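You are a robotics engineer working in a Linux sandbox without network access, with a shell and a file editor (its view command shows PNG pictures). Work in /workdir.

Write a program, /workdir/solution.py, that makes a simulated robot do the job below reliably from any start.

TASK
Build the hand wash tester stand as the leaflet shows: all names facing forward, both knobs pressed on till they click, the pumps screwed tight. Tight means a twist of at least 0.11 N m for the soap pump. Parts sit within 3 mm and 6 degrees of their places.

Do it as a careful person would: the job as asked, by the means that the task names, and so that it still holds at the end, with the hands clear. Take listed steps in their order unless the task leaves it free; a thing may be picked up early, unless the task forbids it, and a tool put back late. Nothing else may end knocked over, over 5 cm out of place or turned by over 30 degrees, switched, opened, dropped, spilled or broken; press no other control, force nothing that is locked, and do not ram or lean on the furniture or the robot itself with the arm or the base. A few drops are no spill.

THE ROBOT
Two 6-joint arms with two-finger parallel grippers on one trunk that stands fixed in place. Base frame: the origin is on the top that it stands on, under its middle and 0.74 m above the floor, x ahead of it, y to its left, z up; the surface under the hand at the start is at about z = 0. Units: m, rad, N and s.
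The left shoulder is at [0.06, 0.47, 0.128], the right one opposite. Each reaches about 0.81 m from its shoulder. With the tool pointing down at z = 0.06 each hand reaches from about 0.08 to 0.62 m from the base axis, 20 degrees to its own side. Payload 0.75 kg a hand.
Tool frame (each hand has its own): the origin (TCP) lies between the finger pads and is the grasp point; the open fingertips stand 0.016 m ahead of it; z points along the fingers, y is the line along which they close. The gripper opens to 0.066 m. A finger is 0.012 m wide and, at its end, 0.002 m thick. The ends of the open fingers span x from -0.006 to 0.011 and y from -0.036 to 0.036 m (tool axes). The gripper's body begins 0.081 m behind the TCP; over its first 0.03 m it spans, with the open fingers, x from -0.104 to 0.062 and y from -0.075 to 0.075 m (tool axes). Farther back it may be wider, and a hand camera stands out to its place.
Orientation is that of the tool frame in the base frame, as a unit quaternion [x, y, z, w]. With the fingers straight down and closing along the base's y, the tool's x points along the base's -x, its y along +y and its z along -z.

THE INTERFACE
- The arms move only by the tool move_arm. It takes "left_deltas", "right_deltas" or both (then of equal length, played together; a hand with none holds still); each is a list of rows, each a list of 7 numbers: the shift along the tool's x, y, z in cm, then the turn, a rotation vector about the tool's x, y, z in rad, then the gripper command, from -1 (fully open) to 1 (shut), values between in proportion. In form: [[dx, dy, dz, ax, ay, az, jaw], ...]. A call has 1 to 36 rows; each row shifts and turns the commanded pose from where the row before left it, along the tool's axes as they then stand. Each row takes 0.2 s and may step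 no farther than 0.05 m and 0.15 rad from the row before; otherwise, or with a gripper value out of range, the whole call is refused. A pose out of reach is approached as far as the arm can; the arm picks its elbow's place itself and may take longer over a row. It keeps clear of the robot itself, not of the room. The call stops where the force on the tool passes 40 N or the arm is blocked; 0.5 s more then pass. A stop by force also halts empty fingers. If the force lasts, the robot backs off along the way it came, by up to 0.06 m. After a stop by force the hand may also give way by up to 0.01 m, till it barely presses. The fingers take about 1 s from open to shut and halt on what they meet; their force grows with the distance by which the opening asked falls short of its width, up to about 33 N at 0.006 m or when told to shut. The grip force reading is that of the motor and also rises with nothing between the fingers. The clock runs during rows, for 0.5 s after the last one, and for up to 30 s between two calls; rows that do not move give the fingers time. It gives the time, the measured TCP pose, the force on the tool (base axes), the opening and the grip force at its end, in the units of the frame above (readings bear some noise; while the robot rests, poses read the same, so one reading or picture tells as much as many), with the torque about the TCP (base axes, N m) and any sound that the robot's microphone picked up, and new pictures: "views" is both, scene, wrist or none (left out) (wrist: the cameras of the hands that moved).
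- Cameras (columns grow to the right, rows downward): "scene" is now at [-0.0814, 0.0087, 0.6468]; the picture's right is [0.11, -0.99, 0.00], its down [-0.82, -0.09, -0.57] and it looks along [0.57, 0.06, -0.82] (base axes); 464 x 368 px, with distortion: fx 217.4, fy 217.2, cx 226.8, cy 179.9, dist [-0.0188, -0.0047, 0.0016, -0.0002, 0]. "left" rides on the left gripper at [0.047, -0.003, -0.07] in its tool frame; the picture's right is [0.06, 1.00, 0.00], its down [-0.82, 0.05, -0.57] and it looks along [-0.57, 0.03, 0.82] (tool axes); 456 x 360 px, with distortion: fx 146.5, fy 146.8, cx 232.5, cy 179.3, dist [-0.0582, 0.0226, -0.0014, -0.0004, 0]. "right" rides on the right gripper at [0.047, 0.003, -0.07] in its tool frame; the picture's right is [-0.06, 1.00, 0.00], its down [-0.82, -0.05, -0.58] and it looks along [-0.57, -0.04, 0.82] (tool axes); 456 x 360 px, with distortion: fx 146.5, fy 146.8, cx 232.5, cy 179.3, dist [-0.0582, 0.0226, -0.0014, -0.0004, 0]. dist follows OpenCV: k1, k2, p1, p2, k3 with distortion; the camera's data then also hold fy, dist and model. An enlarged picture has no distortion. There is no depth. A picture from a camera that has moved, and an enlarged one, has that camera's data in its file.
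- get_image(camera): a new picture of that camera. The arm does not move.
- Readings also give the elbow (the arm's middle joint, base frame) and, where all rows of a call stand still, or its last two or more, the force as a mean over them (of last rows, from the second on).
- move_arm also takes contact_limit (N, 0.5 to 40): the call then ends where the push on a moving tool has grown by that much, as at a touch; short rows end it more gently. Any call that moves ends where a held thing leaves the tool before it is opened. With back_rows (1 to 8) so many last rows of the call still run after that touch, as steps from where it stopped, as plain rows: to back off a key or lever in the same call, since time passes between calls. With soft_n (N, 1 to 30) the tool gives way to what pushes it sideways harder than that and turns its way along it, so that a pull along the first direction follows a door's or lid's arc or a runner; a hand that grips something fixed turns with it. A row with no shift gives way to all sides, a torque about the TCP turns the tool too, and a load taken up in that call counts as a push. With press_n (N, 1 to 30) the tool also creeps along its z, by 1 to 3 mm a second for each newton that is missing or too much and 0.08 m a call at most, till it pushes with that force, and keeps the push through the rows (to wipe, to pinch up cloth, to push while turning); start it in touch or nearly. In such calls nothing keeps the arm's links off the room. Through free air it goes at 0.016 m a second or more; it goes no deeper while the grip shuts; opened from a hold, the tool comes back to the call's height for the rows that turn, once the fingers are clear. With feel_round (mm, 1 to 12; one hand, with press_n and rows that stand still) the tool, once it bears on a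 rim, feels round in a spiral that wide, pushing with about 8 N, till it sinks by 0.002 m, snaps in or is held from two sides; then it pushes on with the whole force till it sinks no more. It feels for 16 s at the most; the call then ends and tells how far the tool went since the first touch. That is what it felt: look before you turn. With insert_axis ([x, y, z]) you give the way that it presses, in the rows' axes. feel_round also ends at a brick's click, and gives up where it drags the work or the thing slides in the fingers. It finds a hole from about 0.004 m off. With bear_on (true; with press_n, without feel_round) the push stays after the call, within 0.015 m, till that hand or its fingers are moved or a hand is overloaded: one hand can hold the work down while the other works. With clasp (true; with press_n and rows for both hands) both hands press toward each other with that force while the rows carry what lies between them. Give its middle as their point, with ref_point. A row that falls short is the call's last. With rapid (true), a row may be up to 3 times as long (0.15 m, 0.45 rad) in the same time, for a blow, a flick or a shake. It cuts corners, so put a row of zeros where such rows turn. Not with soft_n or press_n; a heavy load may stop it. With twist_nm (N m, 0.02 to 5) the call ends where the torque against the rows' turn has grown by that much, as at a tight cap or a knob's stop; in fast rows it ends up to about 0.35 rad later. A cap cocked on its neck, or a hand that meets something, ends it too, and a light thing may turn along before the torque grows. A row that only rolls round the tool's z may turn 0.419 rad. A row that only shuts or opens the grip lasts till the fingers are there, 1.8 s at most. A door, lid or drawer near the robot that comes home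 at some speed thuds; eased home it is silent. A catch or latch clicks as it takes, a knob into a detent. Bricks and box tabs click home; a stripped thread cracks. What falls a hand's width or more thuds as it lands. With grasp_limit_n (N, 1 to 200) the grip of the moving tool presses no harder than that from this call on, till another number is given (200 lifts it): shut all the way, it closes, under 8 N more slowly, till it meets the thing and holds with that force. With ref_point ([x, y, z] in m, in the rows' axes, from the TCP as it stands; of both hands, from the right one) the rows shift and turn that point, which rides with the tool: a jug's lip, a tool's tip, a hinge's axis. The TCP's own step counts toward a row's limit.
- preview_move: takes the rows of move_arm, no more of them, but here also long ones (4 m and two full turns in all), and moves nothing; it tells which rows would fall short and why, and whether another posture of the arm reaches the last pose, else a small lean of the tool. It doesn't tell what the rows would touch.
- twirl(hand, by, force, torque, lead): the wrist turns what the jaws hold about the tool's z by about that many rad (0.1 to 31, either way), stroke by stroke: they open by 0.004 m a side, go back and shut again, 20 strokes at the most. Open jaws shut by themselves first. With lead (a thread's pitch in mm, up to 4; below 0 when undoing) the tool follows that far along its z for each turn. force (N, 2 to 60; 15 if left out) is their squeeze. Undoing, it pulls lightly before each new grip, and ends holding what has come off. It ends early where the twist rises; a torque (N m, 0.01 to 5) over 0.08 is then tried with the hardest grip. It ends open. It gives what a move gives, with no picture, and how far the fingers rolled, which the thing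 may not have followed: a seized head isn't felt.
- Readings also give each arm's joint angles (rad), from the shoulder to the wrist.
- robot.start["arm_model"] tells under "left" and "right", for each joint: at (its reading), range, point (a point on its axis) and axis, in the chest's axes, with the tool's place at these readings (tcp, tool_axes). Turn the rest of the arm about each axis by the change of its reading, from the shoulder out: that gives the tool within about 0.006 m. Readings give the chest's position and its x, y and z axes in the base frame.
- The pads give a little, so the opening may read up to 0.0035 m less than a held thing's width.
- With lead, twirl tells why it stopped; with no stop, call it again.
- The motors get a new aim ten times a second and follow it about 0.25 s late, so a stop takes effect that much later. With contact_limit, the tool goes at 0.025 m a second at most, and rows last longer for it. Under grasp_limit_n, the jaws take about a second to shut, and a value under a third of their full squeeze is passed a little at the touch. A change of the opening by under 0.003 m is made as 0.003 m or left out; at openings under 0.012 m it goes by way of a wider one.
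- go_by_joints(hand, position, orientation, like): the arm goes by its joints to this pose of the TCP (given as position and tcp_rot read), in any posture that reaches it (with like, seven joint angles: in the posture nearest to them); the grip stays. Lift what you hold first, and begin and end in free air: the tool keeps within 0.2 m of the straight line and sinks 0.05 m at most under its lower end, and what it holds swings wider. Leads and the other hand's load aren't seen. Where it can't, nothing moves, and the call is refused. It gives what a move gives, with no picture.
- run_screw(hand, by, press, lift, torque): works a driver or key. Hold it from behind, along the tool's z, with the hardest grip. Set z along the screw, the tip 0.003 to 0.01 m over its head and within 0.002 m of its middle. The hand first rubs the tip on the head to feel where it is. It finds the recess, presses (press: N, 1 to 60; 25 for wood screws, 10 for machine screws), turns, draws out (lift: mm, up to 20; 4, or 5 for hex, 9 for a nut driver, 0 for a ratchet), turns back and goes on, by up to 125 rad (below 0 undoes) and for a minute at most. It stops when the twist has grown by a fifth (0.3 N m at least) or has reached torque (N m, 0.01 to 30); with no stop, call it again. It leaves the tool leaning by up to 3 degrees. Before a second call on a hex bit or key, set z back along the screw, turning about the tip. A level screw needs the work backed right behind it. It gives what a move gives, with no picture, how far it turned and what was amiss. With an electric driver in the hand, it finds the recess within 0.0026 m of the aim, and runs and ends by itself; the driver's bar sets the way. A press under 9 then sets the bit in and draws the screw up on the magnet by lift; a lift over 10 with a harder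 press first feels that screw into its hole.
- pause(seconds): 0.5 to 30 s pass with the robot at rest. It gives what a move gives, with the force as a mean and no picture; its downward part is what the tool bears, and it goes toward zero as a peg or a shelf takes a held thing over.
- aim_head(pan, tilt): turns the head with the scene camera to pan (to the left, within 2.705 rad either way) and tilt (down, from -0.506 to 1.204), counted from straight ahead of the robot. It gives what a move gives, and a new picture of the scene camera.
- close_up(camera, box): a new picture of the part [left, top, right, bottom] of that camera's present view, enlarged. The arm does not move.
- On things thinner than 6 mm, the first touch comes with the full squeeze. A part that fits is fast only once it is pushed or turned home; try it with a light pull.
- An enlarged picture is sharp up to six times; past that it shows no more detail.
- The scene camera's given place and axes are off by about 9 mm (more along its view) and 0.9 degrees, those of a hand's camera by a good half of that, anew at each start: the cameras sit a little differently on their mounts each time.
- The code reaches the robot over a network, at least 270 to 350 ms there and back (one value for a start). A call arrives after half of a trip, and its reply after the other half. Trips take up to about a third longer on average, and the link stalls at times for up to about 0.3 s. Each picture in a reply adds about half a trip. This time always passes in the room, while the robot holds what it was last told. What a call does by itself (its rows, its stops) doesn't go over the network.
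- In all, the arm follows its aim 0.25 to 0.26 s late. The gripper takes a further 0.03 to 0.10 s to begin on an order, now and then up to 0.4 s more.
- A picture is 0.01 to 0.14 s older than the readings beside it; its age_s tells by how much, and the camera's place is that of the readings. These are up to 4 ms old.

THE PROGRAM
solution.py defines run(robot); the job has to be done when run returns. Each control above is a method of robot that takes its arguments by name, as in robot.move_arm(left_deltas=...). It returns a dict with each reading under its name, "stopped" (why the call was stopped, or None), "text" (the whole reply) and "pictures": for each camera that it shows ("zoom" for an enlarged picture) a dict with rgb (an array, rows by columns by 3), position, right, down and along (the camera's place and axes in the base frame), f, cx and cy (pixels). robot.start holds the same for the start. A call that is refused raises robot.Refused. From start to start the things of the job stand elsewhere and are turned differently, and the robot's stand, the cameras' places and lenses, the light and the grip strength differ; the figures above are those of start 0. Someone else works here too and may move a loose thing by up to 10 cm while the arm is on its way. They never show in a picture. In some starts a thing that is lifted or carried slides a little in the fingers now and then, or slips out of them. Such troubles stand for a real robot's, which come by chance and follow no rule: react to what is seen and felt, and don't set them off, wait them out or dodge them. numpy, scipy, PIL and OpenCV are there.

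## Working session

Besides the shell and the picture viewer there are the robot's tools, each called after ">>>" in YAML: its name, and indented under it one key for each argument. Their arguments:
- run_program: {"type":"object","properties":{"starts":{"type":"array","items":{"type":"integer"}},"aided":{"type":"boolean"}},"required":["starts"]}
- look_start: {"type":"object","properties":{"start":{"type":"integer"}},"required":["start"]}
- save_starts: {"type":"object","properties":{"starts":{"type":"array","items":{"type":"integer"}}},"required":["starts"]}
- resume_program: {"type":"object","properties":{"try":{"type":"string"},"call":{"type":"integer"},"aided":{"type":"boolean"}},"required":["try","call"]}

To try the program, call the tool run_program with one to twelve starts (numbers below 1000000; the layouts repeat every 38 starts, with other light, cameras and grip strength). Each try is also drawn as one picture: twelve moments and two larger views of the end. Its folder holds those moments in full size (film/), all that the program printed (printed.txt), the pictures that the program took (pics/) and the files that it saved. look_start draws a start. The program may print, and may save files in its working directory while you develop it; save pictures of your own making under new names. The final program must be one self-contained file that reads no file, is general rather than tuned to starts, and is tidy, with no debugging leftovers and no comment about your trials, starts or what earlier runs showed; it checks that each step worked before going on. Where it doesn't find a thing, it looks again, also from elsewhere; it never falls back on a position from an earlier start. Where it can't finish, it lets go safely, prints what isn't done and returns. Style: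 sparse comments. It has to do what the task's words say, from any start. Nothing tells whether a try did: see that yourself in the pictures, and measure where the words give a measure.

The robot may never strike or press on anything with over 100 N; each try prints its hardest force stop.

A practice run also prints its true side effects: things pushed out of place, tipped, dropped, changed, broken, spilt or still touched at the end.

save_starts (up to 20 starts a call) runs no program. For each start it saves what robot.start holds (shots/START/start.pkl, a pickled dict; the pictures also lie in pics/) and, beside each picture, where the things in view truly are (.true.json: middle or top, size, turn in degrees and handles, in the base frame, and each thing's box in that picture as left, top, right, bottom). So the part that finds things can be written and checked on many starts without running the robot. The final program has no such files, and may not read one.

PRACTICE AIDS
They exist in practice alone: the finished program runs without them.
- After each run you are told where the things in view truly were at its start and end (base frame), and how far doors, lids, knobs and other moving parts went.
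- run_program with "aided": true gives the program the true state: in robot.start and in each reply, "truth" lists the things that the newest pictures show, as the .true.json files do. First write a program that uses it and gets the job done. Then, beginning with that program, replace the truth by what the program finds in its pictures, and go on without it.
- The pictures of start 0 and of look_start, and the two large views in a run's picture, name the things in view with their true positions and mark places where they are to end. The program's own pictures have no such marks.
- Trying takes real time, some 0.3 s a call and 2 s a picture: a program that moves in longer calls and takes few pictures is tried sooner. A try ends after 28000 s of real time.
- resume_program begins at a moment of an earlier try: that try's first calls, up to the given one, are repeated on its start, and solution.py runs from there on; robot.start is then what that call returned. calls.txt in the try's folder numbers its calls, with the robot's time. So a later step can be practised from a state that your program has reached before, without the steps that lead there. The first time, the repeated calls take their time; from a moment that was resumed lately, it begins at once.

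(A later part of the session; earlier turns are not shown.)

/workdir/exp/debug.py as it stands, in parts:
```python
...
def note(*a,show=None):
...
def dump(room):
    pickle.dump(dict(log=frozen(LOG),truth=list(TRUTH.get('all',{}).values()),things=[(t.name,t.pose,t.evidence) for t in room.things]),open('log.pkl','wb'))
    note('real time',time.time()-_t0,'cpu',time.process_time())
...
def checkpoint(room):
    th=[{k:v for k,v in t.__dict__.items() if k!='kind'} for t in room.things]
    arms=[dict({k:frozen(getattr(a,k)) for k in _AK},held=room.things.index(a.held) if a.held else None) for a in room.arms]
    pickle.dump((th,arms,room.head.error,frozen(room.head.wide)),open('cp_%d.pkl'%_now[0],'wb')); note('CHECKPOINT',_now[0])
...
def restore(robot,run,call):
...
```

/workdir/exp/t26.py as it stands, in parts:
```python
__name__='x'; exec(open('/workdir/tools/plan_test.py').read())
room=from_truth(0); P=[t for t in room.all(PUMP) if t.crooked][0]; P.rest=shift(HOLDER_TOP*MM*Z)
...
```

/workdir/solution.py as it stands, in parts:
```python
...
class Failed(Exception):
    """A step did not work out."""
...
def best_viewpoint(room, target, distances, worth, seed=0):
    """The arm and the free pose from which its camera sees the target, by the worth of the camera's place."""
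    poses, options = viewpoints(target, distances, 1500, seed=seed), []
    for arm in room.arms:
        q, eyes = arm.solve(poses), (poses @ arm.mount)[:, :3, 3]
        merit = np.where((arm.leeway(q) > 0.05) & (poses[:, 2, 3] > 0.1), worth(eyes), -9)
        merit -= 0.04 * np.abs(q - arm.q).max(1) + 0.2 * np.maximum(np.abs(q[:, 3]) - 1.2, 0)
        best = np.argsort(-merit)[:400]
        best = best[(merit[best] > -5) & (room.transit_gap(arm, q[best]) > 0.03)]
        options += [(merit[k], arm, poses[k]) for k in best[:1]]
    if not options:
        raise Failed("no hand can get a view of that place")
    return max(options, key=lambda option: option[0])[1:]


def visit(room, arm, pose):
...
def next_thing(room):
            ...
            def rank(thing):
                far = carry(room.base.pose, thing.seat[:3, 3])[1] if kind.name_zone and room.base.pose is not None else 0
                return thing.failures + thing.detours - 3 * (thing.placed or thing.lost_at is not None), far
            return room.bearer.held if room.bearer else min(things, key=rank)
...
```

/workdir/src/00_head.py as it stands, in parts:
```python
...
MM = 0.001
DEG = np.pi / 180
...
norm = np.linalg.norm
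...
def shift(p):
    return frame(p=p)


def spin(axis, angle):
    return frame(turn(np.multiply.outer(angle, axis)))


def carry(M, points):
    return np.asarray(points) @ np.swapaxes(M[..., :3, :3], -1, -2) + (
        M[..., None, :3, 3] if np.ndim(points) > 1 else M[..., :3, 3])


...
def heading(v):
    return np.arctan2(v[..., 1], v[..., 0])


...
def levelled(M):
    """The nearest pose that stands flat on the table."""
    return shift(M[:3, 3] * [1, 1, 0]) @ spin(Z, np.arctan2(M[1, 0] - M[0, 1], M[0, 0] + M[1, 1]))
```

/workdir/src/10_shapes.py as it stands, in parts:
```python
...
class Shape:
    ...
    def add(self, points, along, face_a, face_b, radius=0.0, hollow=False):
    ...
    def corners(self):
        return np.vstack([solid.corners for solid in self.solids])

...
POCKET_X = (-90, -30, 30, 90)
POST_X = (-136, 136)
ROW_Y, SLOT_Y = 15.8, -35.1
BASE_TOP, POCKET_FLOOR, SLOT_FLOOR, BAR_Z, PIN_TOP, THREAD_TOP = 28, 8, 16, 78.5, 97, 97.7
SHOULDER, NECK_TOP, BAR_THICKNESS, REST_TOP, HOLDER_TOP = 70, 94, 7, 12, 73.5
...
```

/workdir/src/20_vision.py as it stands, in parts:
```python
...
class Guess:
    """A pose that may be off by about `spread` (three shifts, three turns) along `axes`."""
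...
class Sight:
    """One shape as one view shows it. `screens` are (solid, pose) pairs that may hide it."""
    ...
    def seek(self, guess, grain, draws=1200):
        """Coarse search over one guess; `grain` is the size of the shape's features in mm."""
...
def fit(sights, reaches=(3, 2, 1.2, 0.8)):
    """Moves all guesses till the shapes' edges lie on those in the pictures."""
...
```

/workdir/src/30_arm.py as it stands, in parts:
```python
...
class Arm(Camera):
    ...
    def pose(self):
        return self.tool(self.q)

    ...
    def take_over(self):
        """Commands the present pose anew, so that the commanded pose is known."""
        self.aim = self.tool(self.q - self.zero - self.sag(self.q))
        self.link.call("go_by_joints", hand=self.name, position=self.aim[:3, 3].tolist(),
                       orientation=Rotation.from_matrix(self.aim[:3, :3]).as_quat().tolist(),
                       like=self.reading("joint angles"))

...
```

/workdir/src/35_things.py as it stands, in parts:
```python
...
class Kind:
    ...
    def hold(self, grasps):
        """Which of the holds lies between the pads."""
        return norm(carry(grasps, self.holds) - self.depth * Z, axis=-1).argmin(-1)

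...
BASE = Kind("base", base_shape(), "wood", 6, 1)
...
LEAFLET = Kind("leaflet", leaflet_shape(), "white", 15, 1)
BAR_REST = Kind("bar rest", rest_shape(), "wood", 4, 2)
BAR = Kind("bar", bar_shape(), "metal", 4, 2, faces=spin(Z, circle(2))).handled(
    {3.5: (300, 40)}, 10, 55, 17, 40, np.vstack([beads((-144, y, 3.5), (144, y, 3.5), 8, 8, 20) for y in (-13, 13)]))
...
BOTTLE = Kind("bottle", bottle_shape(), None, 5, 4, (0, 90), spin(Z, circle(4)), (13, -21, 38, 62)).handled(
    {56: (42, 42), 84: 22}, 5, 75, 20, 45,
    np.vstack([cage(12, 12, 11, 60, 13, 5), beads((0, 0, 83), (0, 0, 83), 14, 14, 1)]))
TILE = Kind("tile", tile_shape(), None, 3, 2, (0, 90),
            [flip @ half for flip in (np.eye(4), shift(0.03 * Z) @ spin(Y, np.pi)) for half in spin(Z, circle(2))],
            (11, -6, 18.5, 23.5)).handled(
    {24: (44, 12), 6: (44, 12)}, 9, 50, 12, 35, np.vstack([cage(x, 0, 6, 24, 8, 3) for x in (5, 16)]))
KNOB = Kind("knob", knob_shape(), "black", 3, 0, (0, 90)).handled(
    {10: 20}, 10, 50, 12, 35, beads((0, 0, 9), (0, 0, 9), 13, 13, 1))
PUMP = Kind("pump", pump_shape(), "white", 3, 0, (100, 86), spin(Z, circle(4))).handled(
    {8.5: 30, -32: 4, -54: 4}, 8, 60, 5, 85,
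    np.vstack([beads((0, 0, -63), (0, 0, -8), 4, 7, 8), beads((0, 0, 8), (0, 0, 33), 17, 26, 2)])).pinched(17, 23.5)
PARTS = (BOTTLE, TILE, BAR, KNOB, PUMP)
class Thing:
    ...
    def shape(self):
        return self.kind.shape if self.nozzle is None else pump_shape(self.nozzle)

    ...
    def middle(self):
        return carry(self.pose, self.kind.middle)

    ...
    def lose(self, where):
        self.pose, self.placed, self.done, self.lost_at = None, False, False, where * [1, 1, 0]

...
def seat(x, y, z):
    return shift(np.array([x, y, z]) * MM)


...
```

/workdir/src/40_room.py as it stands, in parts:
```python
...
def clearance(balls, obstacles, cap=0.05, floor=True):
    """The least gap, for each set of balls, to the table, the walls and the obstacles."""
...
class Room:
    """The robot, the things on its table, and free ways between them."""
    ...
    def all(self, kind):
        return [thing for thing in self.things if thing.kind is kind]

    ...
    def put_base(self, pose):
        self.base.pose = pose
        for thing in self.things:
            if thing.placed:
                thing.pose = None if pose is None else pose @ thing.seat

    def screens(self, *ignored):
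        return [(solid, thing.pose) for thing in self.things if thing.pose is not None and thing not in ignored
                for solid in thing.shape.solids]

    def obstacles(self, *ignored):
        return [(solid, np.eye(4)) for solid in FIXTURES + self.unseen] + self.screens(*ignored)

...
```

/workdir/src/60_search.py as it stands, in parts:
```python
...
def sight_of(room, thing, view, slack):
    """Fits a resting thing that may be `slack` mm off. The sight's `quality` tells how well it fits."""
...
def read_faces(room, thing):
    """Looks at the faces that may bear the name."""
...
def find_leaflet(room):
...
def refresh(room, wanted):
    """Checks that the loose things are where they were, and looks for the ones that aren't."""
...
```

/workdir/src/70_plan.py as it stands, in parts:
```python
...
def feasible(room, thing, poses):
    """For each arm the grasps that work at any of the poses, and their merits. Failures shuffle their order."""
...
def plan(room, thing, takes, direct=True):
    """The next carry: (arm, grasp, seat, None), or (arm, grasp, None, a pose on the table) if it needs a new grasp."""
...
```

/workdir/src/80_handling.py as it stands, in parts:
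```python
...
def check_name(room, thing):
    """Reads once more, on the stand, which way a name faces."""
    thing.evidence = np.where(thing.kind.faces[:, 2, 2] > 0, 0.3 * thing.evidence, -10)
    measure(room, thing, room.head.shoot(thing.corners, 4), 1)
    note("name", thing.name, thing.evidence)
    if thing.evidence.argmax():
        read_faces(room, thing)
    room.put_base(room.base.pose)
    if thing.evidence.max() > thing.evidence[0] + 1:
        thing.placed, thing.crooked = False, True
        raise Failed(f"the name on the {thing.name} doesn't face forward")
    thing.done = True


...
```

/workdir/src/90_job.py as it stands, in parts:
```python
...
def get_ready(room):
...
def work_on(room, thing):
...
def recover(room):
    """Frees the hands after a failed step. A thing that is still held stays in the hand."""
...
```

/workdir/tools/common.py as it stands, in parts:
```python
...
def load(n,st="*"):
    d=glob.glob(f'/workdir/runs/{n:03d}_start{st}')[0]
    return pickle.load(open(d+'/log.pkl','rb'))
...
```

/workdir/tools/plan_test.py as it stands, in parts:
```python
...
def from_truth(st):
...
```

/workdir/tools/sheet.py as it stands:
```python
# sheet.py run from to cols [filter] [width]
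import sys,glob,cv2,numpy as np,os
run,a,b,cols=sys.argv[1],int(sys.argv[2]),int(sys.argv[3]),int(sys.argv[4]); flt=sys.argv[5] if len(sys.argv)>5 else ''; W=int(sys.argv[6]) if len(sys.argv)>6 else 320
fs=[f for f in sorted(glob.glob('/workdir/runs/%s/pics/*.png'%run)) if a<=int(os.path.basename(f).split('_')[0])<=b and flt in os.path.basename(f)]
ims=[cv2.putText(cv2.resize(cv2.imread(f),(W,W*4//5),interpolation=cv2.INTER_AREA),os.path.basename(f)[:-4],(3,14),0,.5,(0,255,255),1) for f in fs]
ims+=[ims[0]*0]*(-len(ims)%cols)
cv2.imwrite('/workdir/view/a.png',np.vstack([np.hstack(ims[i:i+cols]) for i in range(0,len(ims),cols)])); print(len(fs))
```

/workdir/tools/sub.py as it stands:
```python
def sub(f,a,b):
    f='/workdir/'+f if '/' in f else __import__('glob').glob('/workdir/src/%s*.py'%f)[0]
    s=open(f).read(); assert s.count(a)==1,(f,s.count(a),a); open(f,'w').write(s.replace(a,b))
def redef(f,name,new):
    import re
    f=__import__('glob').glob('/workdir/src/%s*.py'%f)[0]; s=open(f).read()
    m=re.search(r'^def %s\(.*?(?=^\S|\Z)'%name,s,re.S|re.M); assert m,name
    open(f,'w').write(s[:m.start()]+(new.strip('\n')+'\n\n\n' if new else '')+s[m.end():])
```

```bash
cd /workdir && grep -n -B1 -A9 "^FINGER_BALLS\|^HAND_BALLS" src/30_arm.py | cut -c1-170 | head -30; sed -n '/^def leaflet_shape/,/^def /p' src/10_shapes.py; cat > exp/t27.py <<'E'
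__name__='x'; exec(open('/workdir/tools/plan_test.py').read())
def stage(st,kind,npumps=3):
    room=from_truth(st); K=PARTS.index(kind)
    bar,rest=room.all(BAR)+room.all(BAR_REST); rest.pose=levelled(bar.pose)
    for t,x in zip(room.all(KNOB),POST_X): t.seat=seat(x,ROW_Y,BAR_Z+BAR_THICKNESS)
    for t,x in zip(room.all(PUMP),POCKET_X): t.seat=seat(x,ROW_Y,THREAD_TOP-8)
    P=room.all(kind)[-1]
    for t in room.things:
        if t.kind in PARTS and PARTS.index(t.kind)<=K and t is not P: t.placed=True; t.nozzle=0 if t.kind is PUMP else None
    room.put_base(room.base.pose); P.crooked=False; P.evidence[0]=2
    return room,P
def case365():
    room,P=stage(27,PUMP); room.put_base(shift((.331,.01,0))@spin(Z,-94*DEG))
    P.rest=PUMP.rests[0]; return room,P
if sys.argv[1]=='365':
    room,P=case365()
    for x in (.392,.396,.40,.405,.41,.42):
      for yaw in (0,):
        P.pose=shift((x,-.061,0))@spin(Z,(176+yaw)*DEG)@P.rest; P.nozzle=np.pi/2; P.failures=6
        t=feasible(room,P,P.pose[None]); print(x,yaw,P.pose[:3,2],carry(P.pose,P.shape.solids[-1].centre),[len(v[0]) for v in t.values()],clearance(np.append(P.corners,0*P.corners[:,:1],1),room.obstacles(P),floor=False))
E
python exp/t27.py 365
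```

```text
15-
16:FINGER_BALLS = np.vstack([beads((x0, 1, 15), (x1, 4.5, 3), 1.5, 4, 4) for x0, x1 in ((0, -2), (8, 8))]
17-                         + [beads((x0, 6.5, -4), (x1, 17, -52), 5.5, 15, 6) for x0, x1 in ((-3, -15), (8, 16))])
18:HAND_BALLS = np.vstack([beads((x, -58, -94), (x, 58, -94), 17, 17, 8) for x in (-12, 12)]
19-                       + [beads((-19, y, -86), (19, y, -86), 8, 8, 3) for y in (-69, 69)]
20-                       + [beads((55, 0, -85), (40, 0, -88), 20, 16, 2), beads((0, 0, -120), (0, 0, -200), 40, 48, 3),
21-                          beads((-50, 0, -128), (-105, 0, -122), 30, 38, 3)])
22-UPPER_BALLS = np.vstack([beads((0, 0, 150), (0, 0, 300), 24, 24, 4), beads((60, 0, 300), (60, 0, 300), 55, 55, 1)])
23-FORE_BALLS = beads((0, 0, 60), (0, 0, 250), 38, 42, 4)
24-
25-
26-def place_balls(M, balls):
27-    centres = carry(M, balls[:, :3])
def leaflet_shape():
    shape = Shape(8).join(Shape(8).box((0, -212.5, 0), (2, 212.5, 303)), spin(Y, 30.3 * DEG))
    shape.solids.append(Solid([(x, y, z) for y in (-0.2, 0.2) for x, z in ((0.01, 0), (0.15, 0.24), (0.23, 0))]))
    return shape


def finger_shape(side):
holder [ 0.37 -0.25] 0.392 0 [ 0.07  0.98 -0.17] [ 0.38 -0.01  0.01] [2, 38] -0.01019588329831779
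0.396 0 [ 0.07  0.98 -0.17] [ 0.38 -0.01  0.01] [2, 39] -0.006205627097278524
0.4 0 [ 0.07  0.98 -0.17] [ 0.39 -0.01  0.01] [2, 45] -0.002215370896239202
0.405 0 [ 0.07  0.98 -0.17] [ 0.39 -0.01  0.01] [5, 71] 0.002772449355059922
0.41 0 [ 0.07  0.98 -0.17] [ 0.4  -0.01  0.01] [6, 63] 0.0028455386888814587
0.42 0 [ 0.07  0.98 -0.17] [ 0.41 -0.01  0.01] [8, 57] -0.002583557358432853
```

```bash
cd /workdir && cat >> exp/t27.py <<'E'
        try: r=plan(room,P,t); print('   ->',r[0].name,r[2] is not None)
        except Failed as f: print('   ',f)
E
python exp/t27.py 365 | cut -c1-120; ls runs/042_start365/pics | grep png | sort -n | awk -F_ '$1>560 && $1<720' | sed 's/.png//' | tr '\n' ' '
```

```text
holder [ 0.37 -0.25] 0.392 0 [ 0.07  0.98 -0.17] [ 0.38 -0.01  0.01] [2, 38] -0.01019588329831779
   -> right False
0.396 0 [ 0.07  0.98 -0.17] [ 0.38 -0.01  0.01] [2, 39] -0.006205627097278524
   -> right False
0.4 0 [ 0.07  0.98 -0.17] [ 0.39 -0.01  0.01] [2, 45] -0.002215370896239202
   -> right False
0.405 0 [ 0.07  0.98 -0.17] [ 0.39 -0.01  0.01] [5, 71] 0.002772449355059922
   -> right False
0.41 0 [ 0.07  0.98 -0.17] [ 0.4  -0.01  0.01] [6, 63] 0.0028455386888814587
   -> left True
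0.42 0 [ 0.07  0.98 -0.17] [ 0.41 -0.01  0.01] [8, 57] -0.002583557358432853
   -> right False
561_left 562_zoom 574_left 575_zoom 587_left 588_zoom 604_left 605_zoom 607_scene 609_zoom 614_right 616_right 622_zoom 624_scene 625_zoom 628_scene 630_zoom 635_left 637_left 639_left 648_scene 650_right 651_zoom 665_right 666_zoom 677_right 678_zoom 691_right 692_zoom 707_right 708_zoom 
```

```bash
cd /workdir; python tools/sheet.py 042_start365 476 545 8 "" 230
```

```text
24
```

View /workdir/view/a.png

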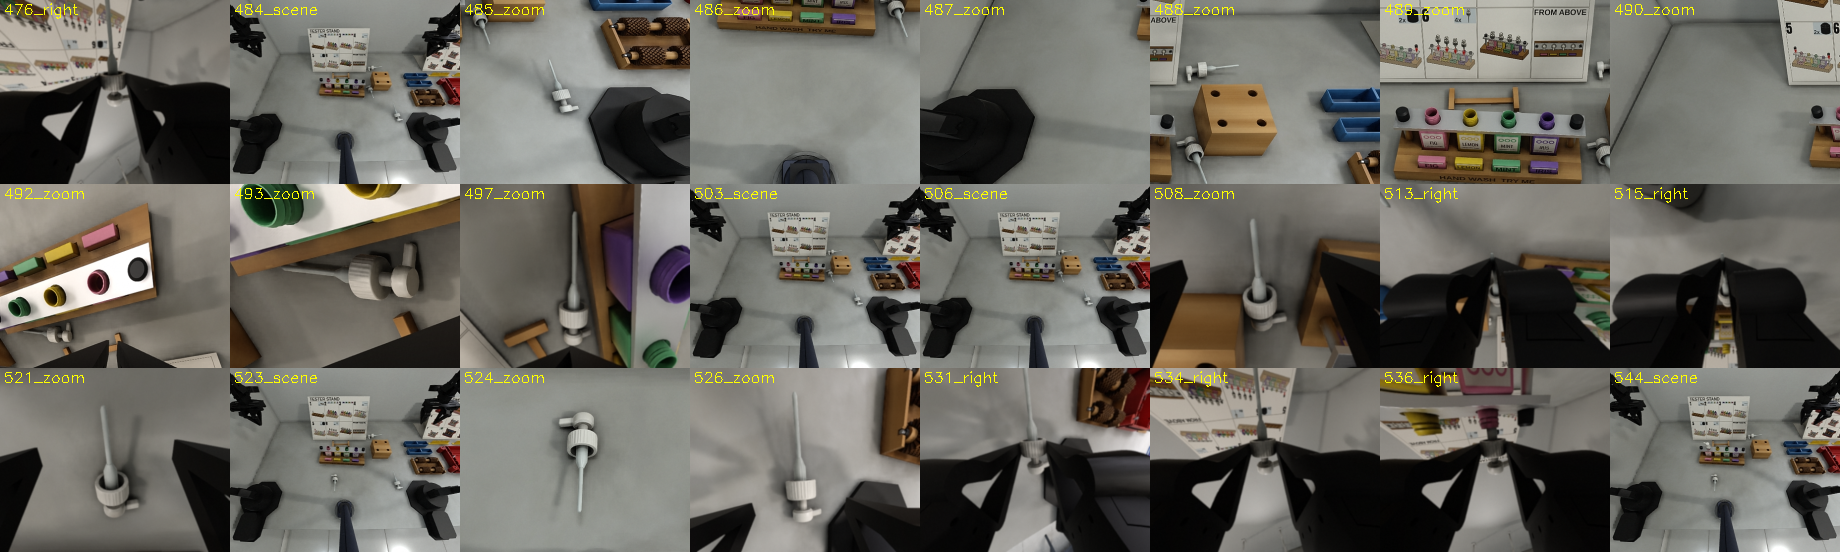

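```bash
cd /workdir; cat > exp/t28.py <<'E'
import sys; sys.argv.append('x'); _a=sys.argv[1:]; sys.argv[1]='none'; exec(open('/workdir/exp/t27.py').read())
def drops(kind,n,seed=0,near=.05):
    room,P=stage(27,kind); print(); rng=np.random.default_rng(seed); out=[]
    while len(out)<n:
        P.rest=kind.rests[-1] if kind is not PUMP else kind.rests[0]
        if kind is KNOB: P.rest=kind.rests[rng.integers(2)]
        P.pose=room.base.pose@shift((rng.uniform(-.2,.2),rng.uniform(-.1,.12),0))@spin(Z,rng.uniform(0,7))@P.rest
        P.nozzle=rng.choice([-1,1])*np.pi/2 if kind is PUMP else None
        b=np.append(P.corners,0*P.corners[:,:1],1)
        if clearance(np.append(carry(P.pose,P.shape.points),0*P.shape.points[:,:1],1),room.obstacles(P),floor=False)<0: continue
        g=clearance(b,[(s,room.base.pose) for s in BASE.shape.solids],cap=.1,floor=False)
        if g<near: out.append((P.pose,P.rest,P.nozzle,g))
    return room,P,out
if _a[0] in ('PUMP','KNOB','TILE','BOTTLE'):
    room,P,cases=drops(globals()[_a[0]],int(_a[1])); res=[]
    for P.pose,P.rest,P.nozzle,g in cases:
        P.failures=6; t=feasible(room,P,P.pose[None]); n=sum(len(v[0]) for v in t.values())
        res.append((g,n)); 
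    res=np.array(res)
    for lo,hi in ((0,5),(5,10),(10,20),(20,30),(30,50)):
        m=(res[:,0]>=lo*MM)&(res[:,0]<hi*MM); print(_a[0],'gap',lo,hi,'cases',m.sum(),'no grasp',(res[m,1]==0).sum(),'few',(res[m,1]<4).sum())
E
(timeout 560 python exp/t28.py PUMP 100; timeout 200 python exp/t28.py BOTTLE 80) > /tmp/o1 & (timeout 280 python exp/t28.py KNOB 80;  timeout 280 python exp/t28.py TILE 80) > /tmp/o2; wait; cat /tmp/o1 /tmp/o2 | grep gap
```

```text
PUMP gap 0 5 cases 22 no grasp 0 few 0
PUMP gap 5 10 cases 11 no grasp 0 few 0
PUMP gap 10 20 cases 28 no grasp 0 few 0
PUMP gap 20 30 cases 15 no grasp 0 few 0
PUMP gap 30 50 cases 17 no grasp 0 few 0
BOTTLE gap 0 5 cases 20 no grasp 3 few 3
BOTTLE gap 5 10 cases 10 no grasp 2 few 3
BOTTLE gap 10 20 cases 28 no grasp 0 few 1
BOTTLE gap 20 30 cases 14 no grasp 0 few 0
BOTTLE gap 30 50 cases 5 no grasp 0 few 0
KNOB gap 0 5 cases 7 no grasp 1 few 1
KNOB gap 5 10 cases 4 no grasp 0 few 0
KNOB gap 10 20 cases 16 no grasp 0 few 0
KNOB gap 20 30 cases 25 no grasp 0 few 0
KNOB gap 30 50 cases 28 no grasp 0 few 0
TILE gap 0 5 cases 8 no grasp 3 few 3
TILE gap 5 10 cases 12 no grasp 5 few 5
TILE gap 10 20 cases 21 no grasp 1 few 1
TILE gap 20 30 cases 19 no grasp 2 few 3
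TILE gap 30 50 cases 16 no grasp 0 few 0
```

```bash
cd /workdir && cat > exp/t29.py <<'E'
import sys; sys.argv.append('none'); exec(open('/workdir/exp/t27.py').read())
room,P=case365(); print()
# camera poses from the stand, then the pump
v=pic('042_start365','833_zoom'); 
for t,x in zip(room.all(PUMP),POCKET_X): t.nozzle=0
cam=Guess(v.pose,(8,8,8,3,3,3))
ss=[Sight(v,t.shape,t.tone,Guess(t.pose),cam,room.screens(t,P)) for t in room.things if t is room.base or t.placed and t.kind is TILE]
ss[0].seek(cam,6,3000); fit(ss,(6,4,2,1)); print([round(s.share,2) for s in ss]); v.pose=cam.pose
best=None
for rest in PUMP.rests:
  for yaw in (160,176,190):
    P.rest=rest; P.nozzle=None; P.pose=shift((.395,-.061,0))@spin(Z,yaw*DEG)@rest
    s=sight_of(room,P,v,8); print(yaw,round(s.quality,2),round(s.share,2),s.thing.pose[:3,3]*1000,s.thing.pose[:3,2])
for rest in PUMP.rests:
  for yaw in (176,186,191,196):
    P.rest=rest; P.pose=shift((.394,-.061,0))@spin(Z,(yaw-20)*DEG)@rest; P.nozzle=np.pi/2; P.failures=8
    t=feasible(room,P,P.pose[None])
    try: r=plan(room,P,t); r=r[0].name,r[2] is not None
    except Failed as f: r=f
    print(yaw-20,P.pose[:3,3]*1000,P.pose[:3,2],[np.bincount(PUMP.hold(v[0]),minlength=3) if len(v[0]) else 0 for v in t.values()],r,flush=True)
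E
timeout 550 python exp/t29.py | cut -c1-150
```

```text
holder [ 0.37 -0.25] 
[np.float64(1.0), np.float64(0.86), np.float64(0.96), np.float64(0.83), np.float64(0.0)]
160 0.56 0.56 [398.69 -50.99  16.87] [ 0.34  0.94 -0.01]
176 0.35 0.35 [397.42 -54.8   18.93] [ 0.4   0.88 -0.27]
190 0.26 0.26 [392.58 -44.56  17.89] [-0.06  0.98 -0.17]
160 0.59 0.59 [398.93 -51.35  15.82] [0.34 0.94 0.  ]
176 0.34 0.34 [400.61 -51.65  14.72] [0.22 0.97 0.07]
190 0.23 0.23 [395.07 -49.11  14.49] [-0.04  0.99  0.13]
156 [398.95 -49.89  18.  ] [ 0.4   0.9  -0.17] [array([2, 0, 0]), array([ 4, 13,  0])] ('left', True)
166 [396.94 -49.2   18.  ] [ 0.24  0.96 -0.17] [0, array([ 3, 19, 16])] ('right', False)
171 [395.9  -48.99  18.  ] [ 0.15  0.97 -0.17] [0, array([ 0, 18, 22])] ('right', False)
176 [394.85 -48.87  18.  ] [ 0.07  0.98 -0.17] [array([0, 2, 0]), array([ 0, 16, 22])] ('right', False)
156 [399.01 -49.75  14.96] [0.41 0.91 0.07] [array([2, 0, 0]), array([6, 8, 0])] ('left', True)
166 [396.98 -49.05  14.96] [0.24 0.97 0.07] [0, array([ 4, 14,  7])] ('right', False)
171 [395.93 -48.83  14.96] [0.16 0.99 0.07] [0, array([ 3, 15, 14])] ('right', False)
176 [394.86 -48.71  14.96] [0.07 1.   0.07] [0, array([ 2, 11, 14])] ('right', False)
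```

```bash
cd /workdir && cat > exp/t30.py <<'E'
import sys; sys.argv.append('none'); exec(open('/workdir/exp/t27.py').read())
room,P=case365(); print()
v=pic('042_start365','830_scene'); cam=Guess(v.pose,(10,10,20,1,1,1),axes=v.pose[:3,:3])
ss=[Sight(v,t.shape,t.tone,Guess(t.pose),cam,room.screens(t,P)) for t in room.things if t is room.base or t.placed and t.kind is TILE]
ss[0].seek(cam,6,3000); fit(ss,(6,4,2,1)); v.pose=cam.pose
room.head.shoot=lambda *a:v; find_leaflet(room); L=room.all(LEAFLET)[0]; print('leaflet',L.pose[:3,3]*1000,heading(L.pose[:3,0])/DEG)
pickle.dump(L.pose,open('/tmp/leaf365.pkl','wb'))
rng=np.random.default_rng(0)
for k in range(10):
    P.rest=PUMP.rests[1]; P.pose=shift((.3948+rng.normal(0,.003),-.0625+rng.normal(0,.003),0))@spin(Z,(160+rng.normal(0,2))*DEG)@P.rest; P.nozzle=np.pi/2+rng.uniform(-.2,.5); P.failures=8
    t=feasible(room,P,P.pose[None])
    try: r=plan(room,P,t); r=r[0].name,r[2] is not None
    except Failed as f: r=f
    print(P.pose[:3,3]*1000,[np.bincount(PUMP.hold(v[0]),minlength=3) if len(v[0]) else 0 for v in t.values()],r,flush=True)
E
timeout 550 python exp/t30.py | cut -c1-150
```

```text
holder [ 0.37 -0.25] 
leaflet [510.54  32.39   0.  ] -0.4713974645748821
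[399.13 -51.23  14.96] [array([5, 0, 0]), array([ 4, 11,  2])] ('left', True)
[396.88 -49.66  14.96] [0, array([4, 8, 0])] ('right', False)
[397.15 -54.81  14.96] [array([2, 0, 0]), array([3, 7, 0])] ('left', True)
[392.54 -51.77  14.96] [0, array([3, 0, 0])] ('right', False)
[397.21 -51.81  14.96] [array([2, 0, 0]), array([3, 9, 0])] ('left', True)
[398.9  -46.92  14.96] [array([5, 0, 0]), array([7, 8, 0])] ('left', True)
[402.02 -50.75  14.96] [0, array([ 7, 15,  3])] ('right', False)
[398.05 -50.42  14.96] [array([5, 0, 0]), array([6, 7, 0])] ('left', True)
[398.45 -49.27  14.96] [array([5, 0, 0]), array([7, 9, 0])] ('left', True)
[396.73 -51.2   14.96] [array([2, 0, 0]), array([4, 8, 0])] ('left', True)
```

```bash
cd /workdir; cat tools/mk.sh exp/full.py; awk '$1>=445 && $1<=480' runs/042_start365/calls.txt | tr '\n' ';'; python - <<'E'
import json
for n in ('476_right','484_scene','492_zoom'):
    d=json.load(open('/workdir/runs/042_start365/pics/%s.json'%n)); print(n,{k:v for k,v in d.items() if k in('time_s','position','age_s')})
E
```

```text
#!/bin/sh
# mk.sh eN [run call]
cd /workdir; (cat src/*.py exp/debug.py; echo "RUN,CALL='$2',${3:-0}"; cat exp/$1.py) > solution.py; python -m py_compile solution.py
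445 1131.9 s close_up;446 1132.4 s close_up;447 1132.8 s close_up;448 1133.3 s close_up;449 1133.8 s close_up;450 1167.4 s move_arm;451 1167.7 s close_up;452 1198.2 s close_up;453 1202.9 s move_arm;454 1207.0 s move_arm;455 1207.3 s close_up;456 1214.4 s go_by_joints;457 1215.4 s go_by_joints;458 1217.2 s move_arm;459 1219.1 s move_arm;460 1223.0 s move_arm;461 1223.3 s get_image;462 1228.8 s go_by_joints;463 1229.8 s go_by_joints;464 1230.2 s get_image;465 1249.2 s move_arm;466 1249.6 s close_up;467 1254.5 s move_arm;468 1256.3 s move_arm;469 1258.1 s move_arm;470 1260.3 s move_arm;471 1260.7 s get_image;472 1270.9 s move_arm;473 1271.3 s get_image;474 1274.4 s move_arm;475 1276.5 s move_arm;476 1277.9 s move_arm;477 1280.5 s move_arm;478 1282.6 s move_arm;479 1282.9 s close_up;480 1289.5 s move_arm;476_right {'position': [0.2575, 0.0701, 0.1606], 'age_s': 0.048}
484_scene {'position': [-0.0834, -0.0001, 0.6441], 'age_s': 0.05}
492_zoom {'position': [0.3664, 0.1563, 0.2817], 'age_s': 0.022}
```

```bash
cd /workdir && awk '$1>=434 && $1<=444' runs/042_start365/calls.txt | tr '\n' ';'; cat > exp/e14.py <<'E'
def run(robot):
    room = Room(robot)
    for arm in room.arms: arm.take_over()
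    get_ready(room); refresh(room, room.all(BOTTLE)[0]); checkpoint(room)
E
tools/mk.sh e14
```

```text
434 1111.2 s move_arm;435 1111.5 s get_image;436 1116.0 s move_arm;437 1117.1 s go_by_joints;438 1118.1 s go_by_joints;439 1119.5 s move_arm;440 1121.4 s move_arm;441 1123.2 s move_arm;442 1130.3 s move_arm;443 1130.6 s get_image;444 1131.4 s close_up;
```

>>> run_program:
  starts: [365]
  aided: true

```text
start 365: the program ran to its end; ended at 239 s after 73 calls; force stops 0; side effects: none; picture: runs/043_start365/film.png
truly, at the start (base frame, m): tester base middle [0.333, 0.013, 0.048], turned -94.0 degrees; pink tester bottle middle [0.106, 0.244, 0.047], turned 150.0 degrees; pink scent tile middle [0.371, 0.316, 0.015], turned -69.0 degrees; yellow tester bottle middle [0.357, 0.228, 0.047], turned 133.0 degrees; yellow scent tile middle [0.474, 0.293, 0.015], turned -136.0 degrees; green tester bottle middle [0.489, 0.368, 0.047], turned 112.0 degrees; green scent tile middle [0.156, -0.036, 0.015], turned -115.0 degrees; purple tester bottle middle [0.235, 0.258, 0.047], turned -118.0 degrees; purple scent tile middle [0.158, 0.143, 0.015], turned 120.0 degrees; locking bar middle [0.459, 0.02, 0.015], turned -90.0 degrees; soap pump middle [0.166, -0.323, 0.019], turned -130.0 degrees; soap pump middle [0.306, -0.183, 0.019], turned 47.0 degrees; soap pump middle [0.14, -0.203, 0.019], turned 115.0 degrees; soap pump middle [0.531, -0.254, 0.019], turned 131.0 degrees; locking knob middle [0.245, -0.001, 0.009], turned 114.0 degrees; locking knob middle [0.234, -0.381, 0.009], turned -140.0 degrees
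truly, at the end (base frame, m): tester base middle [0.333, 0.013, 0.048], turned -94.0 degrees; pink tester bottle middle [0.106, 0.244, 0.047], turned 150.0 degrees; pink scent tile middle [0.371, 0.316, 0.015], turned -69.0 degrees; yellow tester bottle middle [0.357, 0.228, 0.047], turned 133.0 degrees; yellow scent tile middle [0.474, 0.293, 0.015], turned -136.0 degrees; green tester bottle middle [0.489, 0.368, 0.047], turned 112.0 degrees; green scent tile middle [0.156, -0.036, 0.015], turned -115.0 degrees; purple tester bottle middle [0.235, 0.258, 0.047], turned -118.0 degrees; purple scent tile middle [0.158, 0.143, 0.015], turned 120.0 degrees; locking bar middle [0.459, 0.02, 0.015], turned -90.0 degrees; soap pump middle [0.166, -0.323, 0.019], turned -130.0 degrees; soap pump middle [0.306, -0.183, 0.019], turned 47.0 degrees; soap pump middle [0.14, -0.203, 0.019], turned 115.0 degrees; soap pump middle [0.531, -0.254, 0.019], turned 131.0 degrees; locking knob middle [0.245, -0.001, 0.009], turned 114.0 degrees; locking knob middle [0.234, -0.381, 0.009], turned -140.0 degrees
```

```bash
cd /workdir && ls runs/043_start365 | grep cp_; grep -E "measure pump|leaflet|measure pump holder" runs/043_start365/debug.txt | cut -c1-140; cat > exp/e15.py <<'E'
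def run(robot):
    room = restore(robot, RUN, CALL); room.link.clicks = 2
    for t, x in zip(room.all(KNOB), POST_X): t.seat = seat(x, ROW_Y, BAR_Z + BAR_THICKNESS)
    for t in room.things:
        if t.kind in (BOTTLE, TILE, BAR, KNOB): t.placed = t.done = True
    room.put_base(room.base.pose)
    for arm in room.arms: arm.take_over()
    P = min([t for t in room.all(PUMP) if t.pose is not None], key=lambda t: norm(t.middle[:2] - (0.14, -0.203)))
    P.lose(np.array([0.34, -0.04, 0]))
    for k in range(9):
        try:
            work_on(room, P)
            if P.placed: break
        except Failed as f:
            note('FAILED', str(f), P.pose, P.nozzle, P.crooked); print(f); P.failures += 1; recover(room)
    checkpoint(room)
E
N=$(ls runs/043_start365 | grep cp_ | sed 's/cp_//;s/.pkl//' | sort -n | tail -1); tools/mk.sh e15 043_start365 $N
```

```text
cp_73.pkl
[48 123s]#10 leaflet 0.885 [506.99  34.12   0.  ]
[56 123s]#12 measure pump holder 0.939 1.0 [-0.4   0.32  0.77 -0.05 -0.   -0.05]
[68 123s]#24 measure pump 0.892 1.0 [ 0.07  0.16  0.26 -0.21 -0.78  0.05]
[69 123s]#25 measure pump 0.818 1.0 [ 0.04  0.18  0.08 -0.94  0.07  0.15]
[70 123s]#26 measure pump 0.823 1.0 [ 0.02  0.24 -0.29  0.11  0.98 -0.2 ]
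[71 123s]#27 measure pump 0.624 1.0 [ 1.21  1.03 -1.77  5.32  7.37  2.44]
[73 239s]#28 measure pump 0.935 1.0 [ -1.67  -2.82  -0.03  -0.36 -16.85   3.05]
```

>>> resume_program:
  try: "042_start365"
  call: 442
  aided: true

```text
start 365: the program ran to its end; ended at 1321 s after 55 calls; force stops 0; side effects: none; picture: runs/044_start365/film.png
truly, at the start (base frame, m): tester base middle [0.333, 0.013, 0.048], turned -94.0 degrees; pink tester bottle middle [0.106, 0.244, 0.047], turned 150.0 degrees; pink scent tile middle [0.371, 0.316, 0.015], turned -69.0 degrees; yellow tester bottle middle [0.357, 0.228, 0.047], turned 133.0 degrees; yellow scent tile middle [0.474, 0.293, 0.015], turned -136.0 degrees; green tester bottle middle [0.489, 0.368, 0.047], turned 112.0 degrees; green scent tile middle [0.156, -0.036, 0.015], turned -115.0 degrees; purple tester bottle middle [0.235, 0.258, 0.047], turned -118.0 degrees; purple scent tile middle [0.158, 0.143, 0.015], turned 120.0 degrees; locking bar middle [0.459, 0.02, 0.015], turned -90.0 degrees; soap pump middle [0.166, -0.323, 0.019], turned -130.0 degrees; soap pump middle [0.306, -0.183, 0.019], turned 47.0 degrees; soap pump middle [0.14, -0.203, 0.019], turned 115.0 degrees; soap pump middle [0.531, -0.254, 0.019], turned 131.0 degrees; locking knob middle [0.245, -0.001, 0.009], turned 114.0 degrees; locking knob middle [0.234, -0.381, 0.009], turned -140.0 degrees
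truly, at the end (base frame, m): tester base middle [0.332, 0.012, 0.048], turned -94.0 degrees; pink tester bottle middle [0.354, 0.101, 0.055], turned -94.0 degrees; pink scent tile middle [0.303, 0.103, 0.031], turned -94.0 degrees; yellow tester bottle middle [0.351, 0.04, 0.055], turned -94.0 degrees; yellow scent tile middle [0.3, 0.044, 0.031], turned -94.0 degrees; green tester bottle middle [0.347, -0.019, 0.055], turned -94.0 degrees; green scent tile middle [0.295, -0.016, 0.031], turned -93.0 degrees; purple tester bottle middle [0.343, -0.08, 0.055], turned -94.0 degrees; purple scent tile middle [0.292, -0.076, 0.031], turned -94.0 degrees; locking bar middle [0.348, 0.01, 0.082], turned -94.0 degrees; soap pump middle [0.166, -0.323, 0.019], turned -130.0 degrees; soap pump middle [0.306, -0.183, 0.019], turned 47.0 degrees; soap pump middle [0.355, 0.106, 0.085], turned 167.0 degrees; soap pump middle [0.531, -0.254, 0.019], turned 131.0 degrees; locking knob middle [0.34, -0.125, 0.095], turned -40.0 degrees; locking knob middle [0.357, 0.146, 0.095], turned 3.0 degrees
```

```bash
cd /workdir; grep -vE ">>|face|base " runs/044_start365/debug.txt | cut -c1-170 | head -30
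```

```text
[83 1134s] spot pump []
[85 1171s] spot pump [(0.68, 0), (0.66, 0), (0.7, 1)]
[86 1171s]#2 measure pump 0.797 0.958 [-0.28  0.1  -0.52  0.18 -2.3   0.1 ]
[88 1208s] decided pump False [0.36, 0.38, 0.52, 0.53] [391.42 -63.1   16.49] [-0.  1. -0.]
[88 1208s]#3 measure pump 0.773 1.0 [ 0.01 -0.    0.02 -0.08 -0.03  0.04]
[88 1208s] CHECKPOINT 88
[88 1208s] detour -11.913 96
[88 1208s] take pump right [ 0.39 -0.06  0.02] [-0.24  0.08 -0.97]
[90 1224s]#4 measure pump 0.938 1.0 [ 0.06  0.77 -0.08 -0.24 -0.95 -0.08]
[92 1230s] at grasp [-0.35 -1.36 -0.76 -0.18  0.22  0.02]
[93 1232s] gripped pump 16.3 29.9
[95 1235s]#5 held pump 0.724 71 [ 1.1  -0.26 -0.42  0.04  0.   -0.07]
[95 1235s] detour -6.93 23
[95 1235s] stage [0.16 0.05 0.02]
[97 1247s]#6 held pump 0.684 67 [-0.13 -0.03  0.25  0.03  0.   -0.06]
[103 1258s]#7 measure pump 0.925 1.0 [-2.86  7.18 -3.08 -5.95 -7.91 -2.08]
[106 1265s]#9 measure pump 0.814 1.0 [-0.59 -1.08 -0.16 -0.84  1.79  0.29]
[106 1265s] CHECKPOINT 106
[106 1265s] take pump right [0.14 0.06 0.02] [-0.31  0.19 -0.93]
[108 1274s]#10 measure pump 0.698 1.0 [0.43 0.61 1.19 0.58 1.29 0.42]
[110 1282s] at grasp [-0.52 -0.53  1.28  0.25  0.08  0.05]
[111 1284s] gripped pump 28.5 29.9
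[113 1286s]#11 held pump 0.782 68 [ 0.97 -0.    0.31 -0.23  1.35 -0.45]
[113 1286s] insert -0.09 [ 0.91  0.19 -0.36]
[115 1292s]#12 held pump 0.709 61 [ 0.15 -0.21 -0.06  0.01  0.01  0.02]
[117 1295s]#14 held pump 0.686 59 [-0.11  0.03  0.07  0.01  0.02  0.04]
[119 1300s]#16 held pump 0.722 52 [ 0.03  0.09 -0.48  0.01 -0.01  0.02]
[120 1304s] before [ 1.46 -0.66  5.78  0.28 -0.51  0.01]
[122 1308s] cocked [ 1.7   1.45  0.67  0.62 -1.41 -0.  ]
[125 1314s] felt [ 2.91  1.81  0.98  0.61 -1.56 -0.16] 28.5
```

```bash
cd /workdir && python - <<'E'
exec(open('/workdir/tools/sub.py').read())
sub('70','''    if not options:
        raise Failed(f"no hand can move the {thing.name}")
''','''    if not options:
        if thing.pose is not None and thing.failures % 3 == 2:  # it may not lie the way it seemed to
            thing.lose(thing.middle)
        raise Failed(f"no hand can move the {thing.name}")
''')
sub('90','thing.detours - 3 * (thing.placed','thing.detours - 7 * (thing.placed')
E
cp bak/final_042.py solution.py; python tools/sheet.py 042_start363 235 345 8 zoom 230
```

```text
14
```

View /workdir/view/a.png

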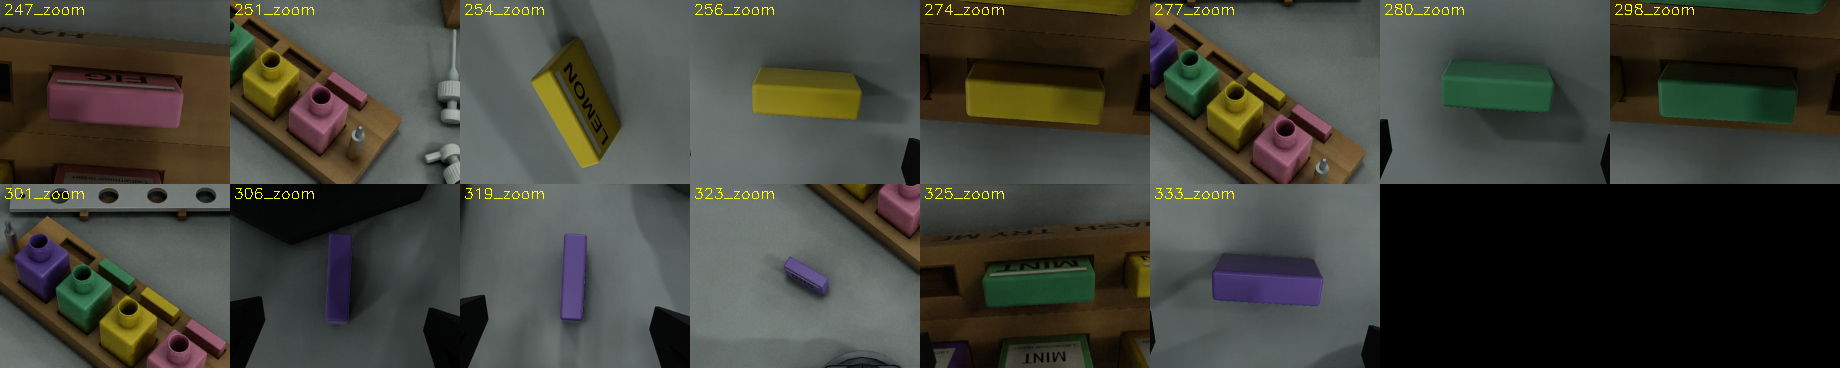

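```bash
cd /workdir && python - <<'E'
exec(open('/workdir/tools/sub.py').read())
sub('80','''    if thing.evidence.argmax():
        read_faces(room, thing)
''','''    if thing.evidence.argmax():  # it takes a close look to be sure of that
        thing.evidence = np.minimum(thing.evidence, thing.evidence[0] + 0.9)
        read_faces(room, thing)
''')
E
cat > exp/e16.py <<'E'
# first bottle and first tiles are put in the wrong way round on purpose
_ff = find_front; _bad = set()
def find_front(room, thing):
    _ff(room, thing)
    if thing.kind.name_zone and thing.name not in _bad and thing.tone in ('yellow', 'purple'):
        _bad.add(thing.name)
        face = thing.kind.faces[1 if thing.kind is TILE or thing.tone == 'yellow' else 2]
        thing.pose, thing.rest = thing.pose @ face, thing.rest @ face
        note('SPOILT', thing.name)
_nt = next_thing
def next_thing(room):
    t = _nt(room)
    return None if t.kind is BAR else t
E
tools/mk.sh e16
```

```text
(no output)
```

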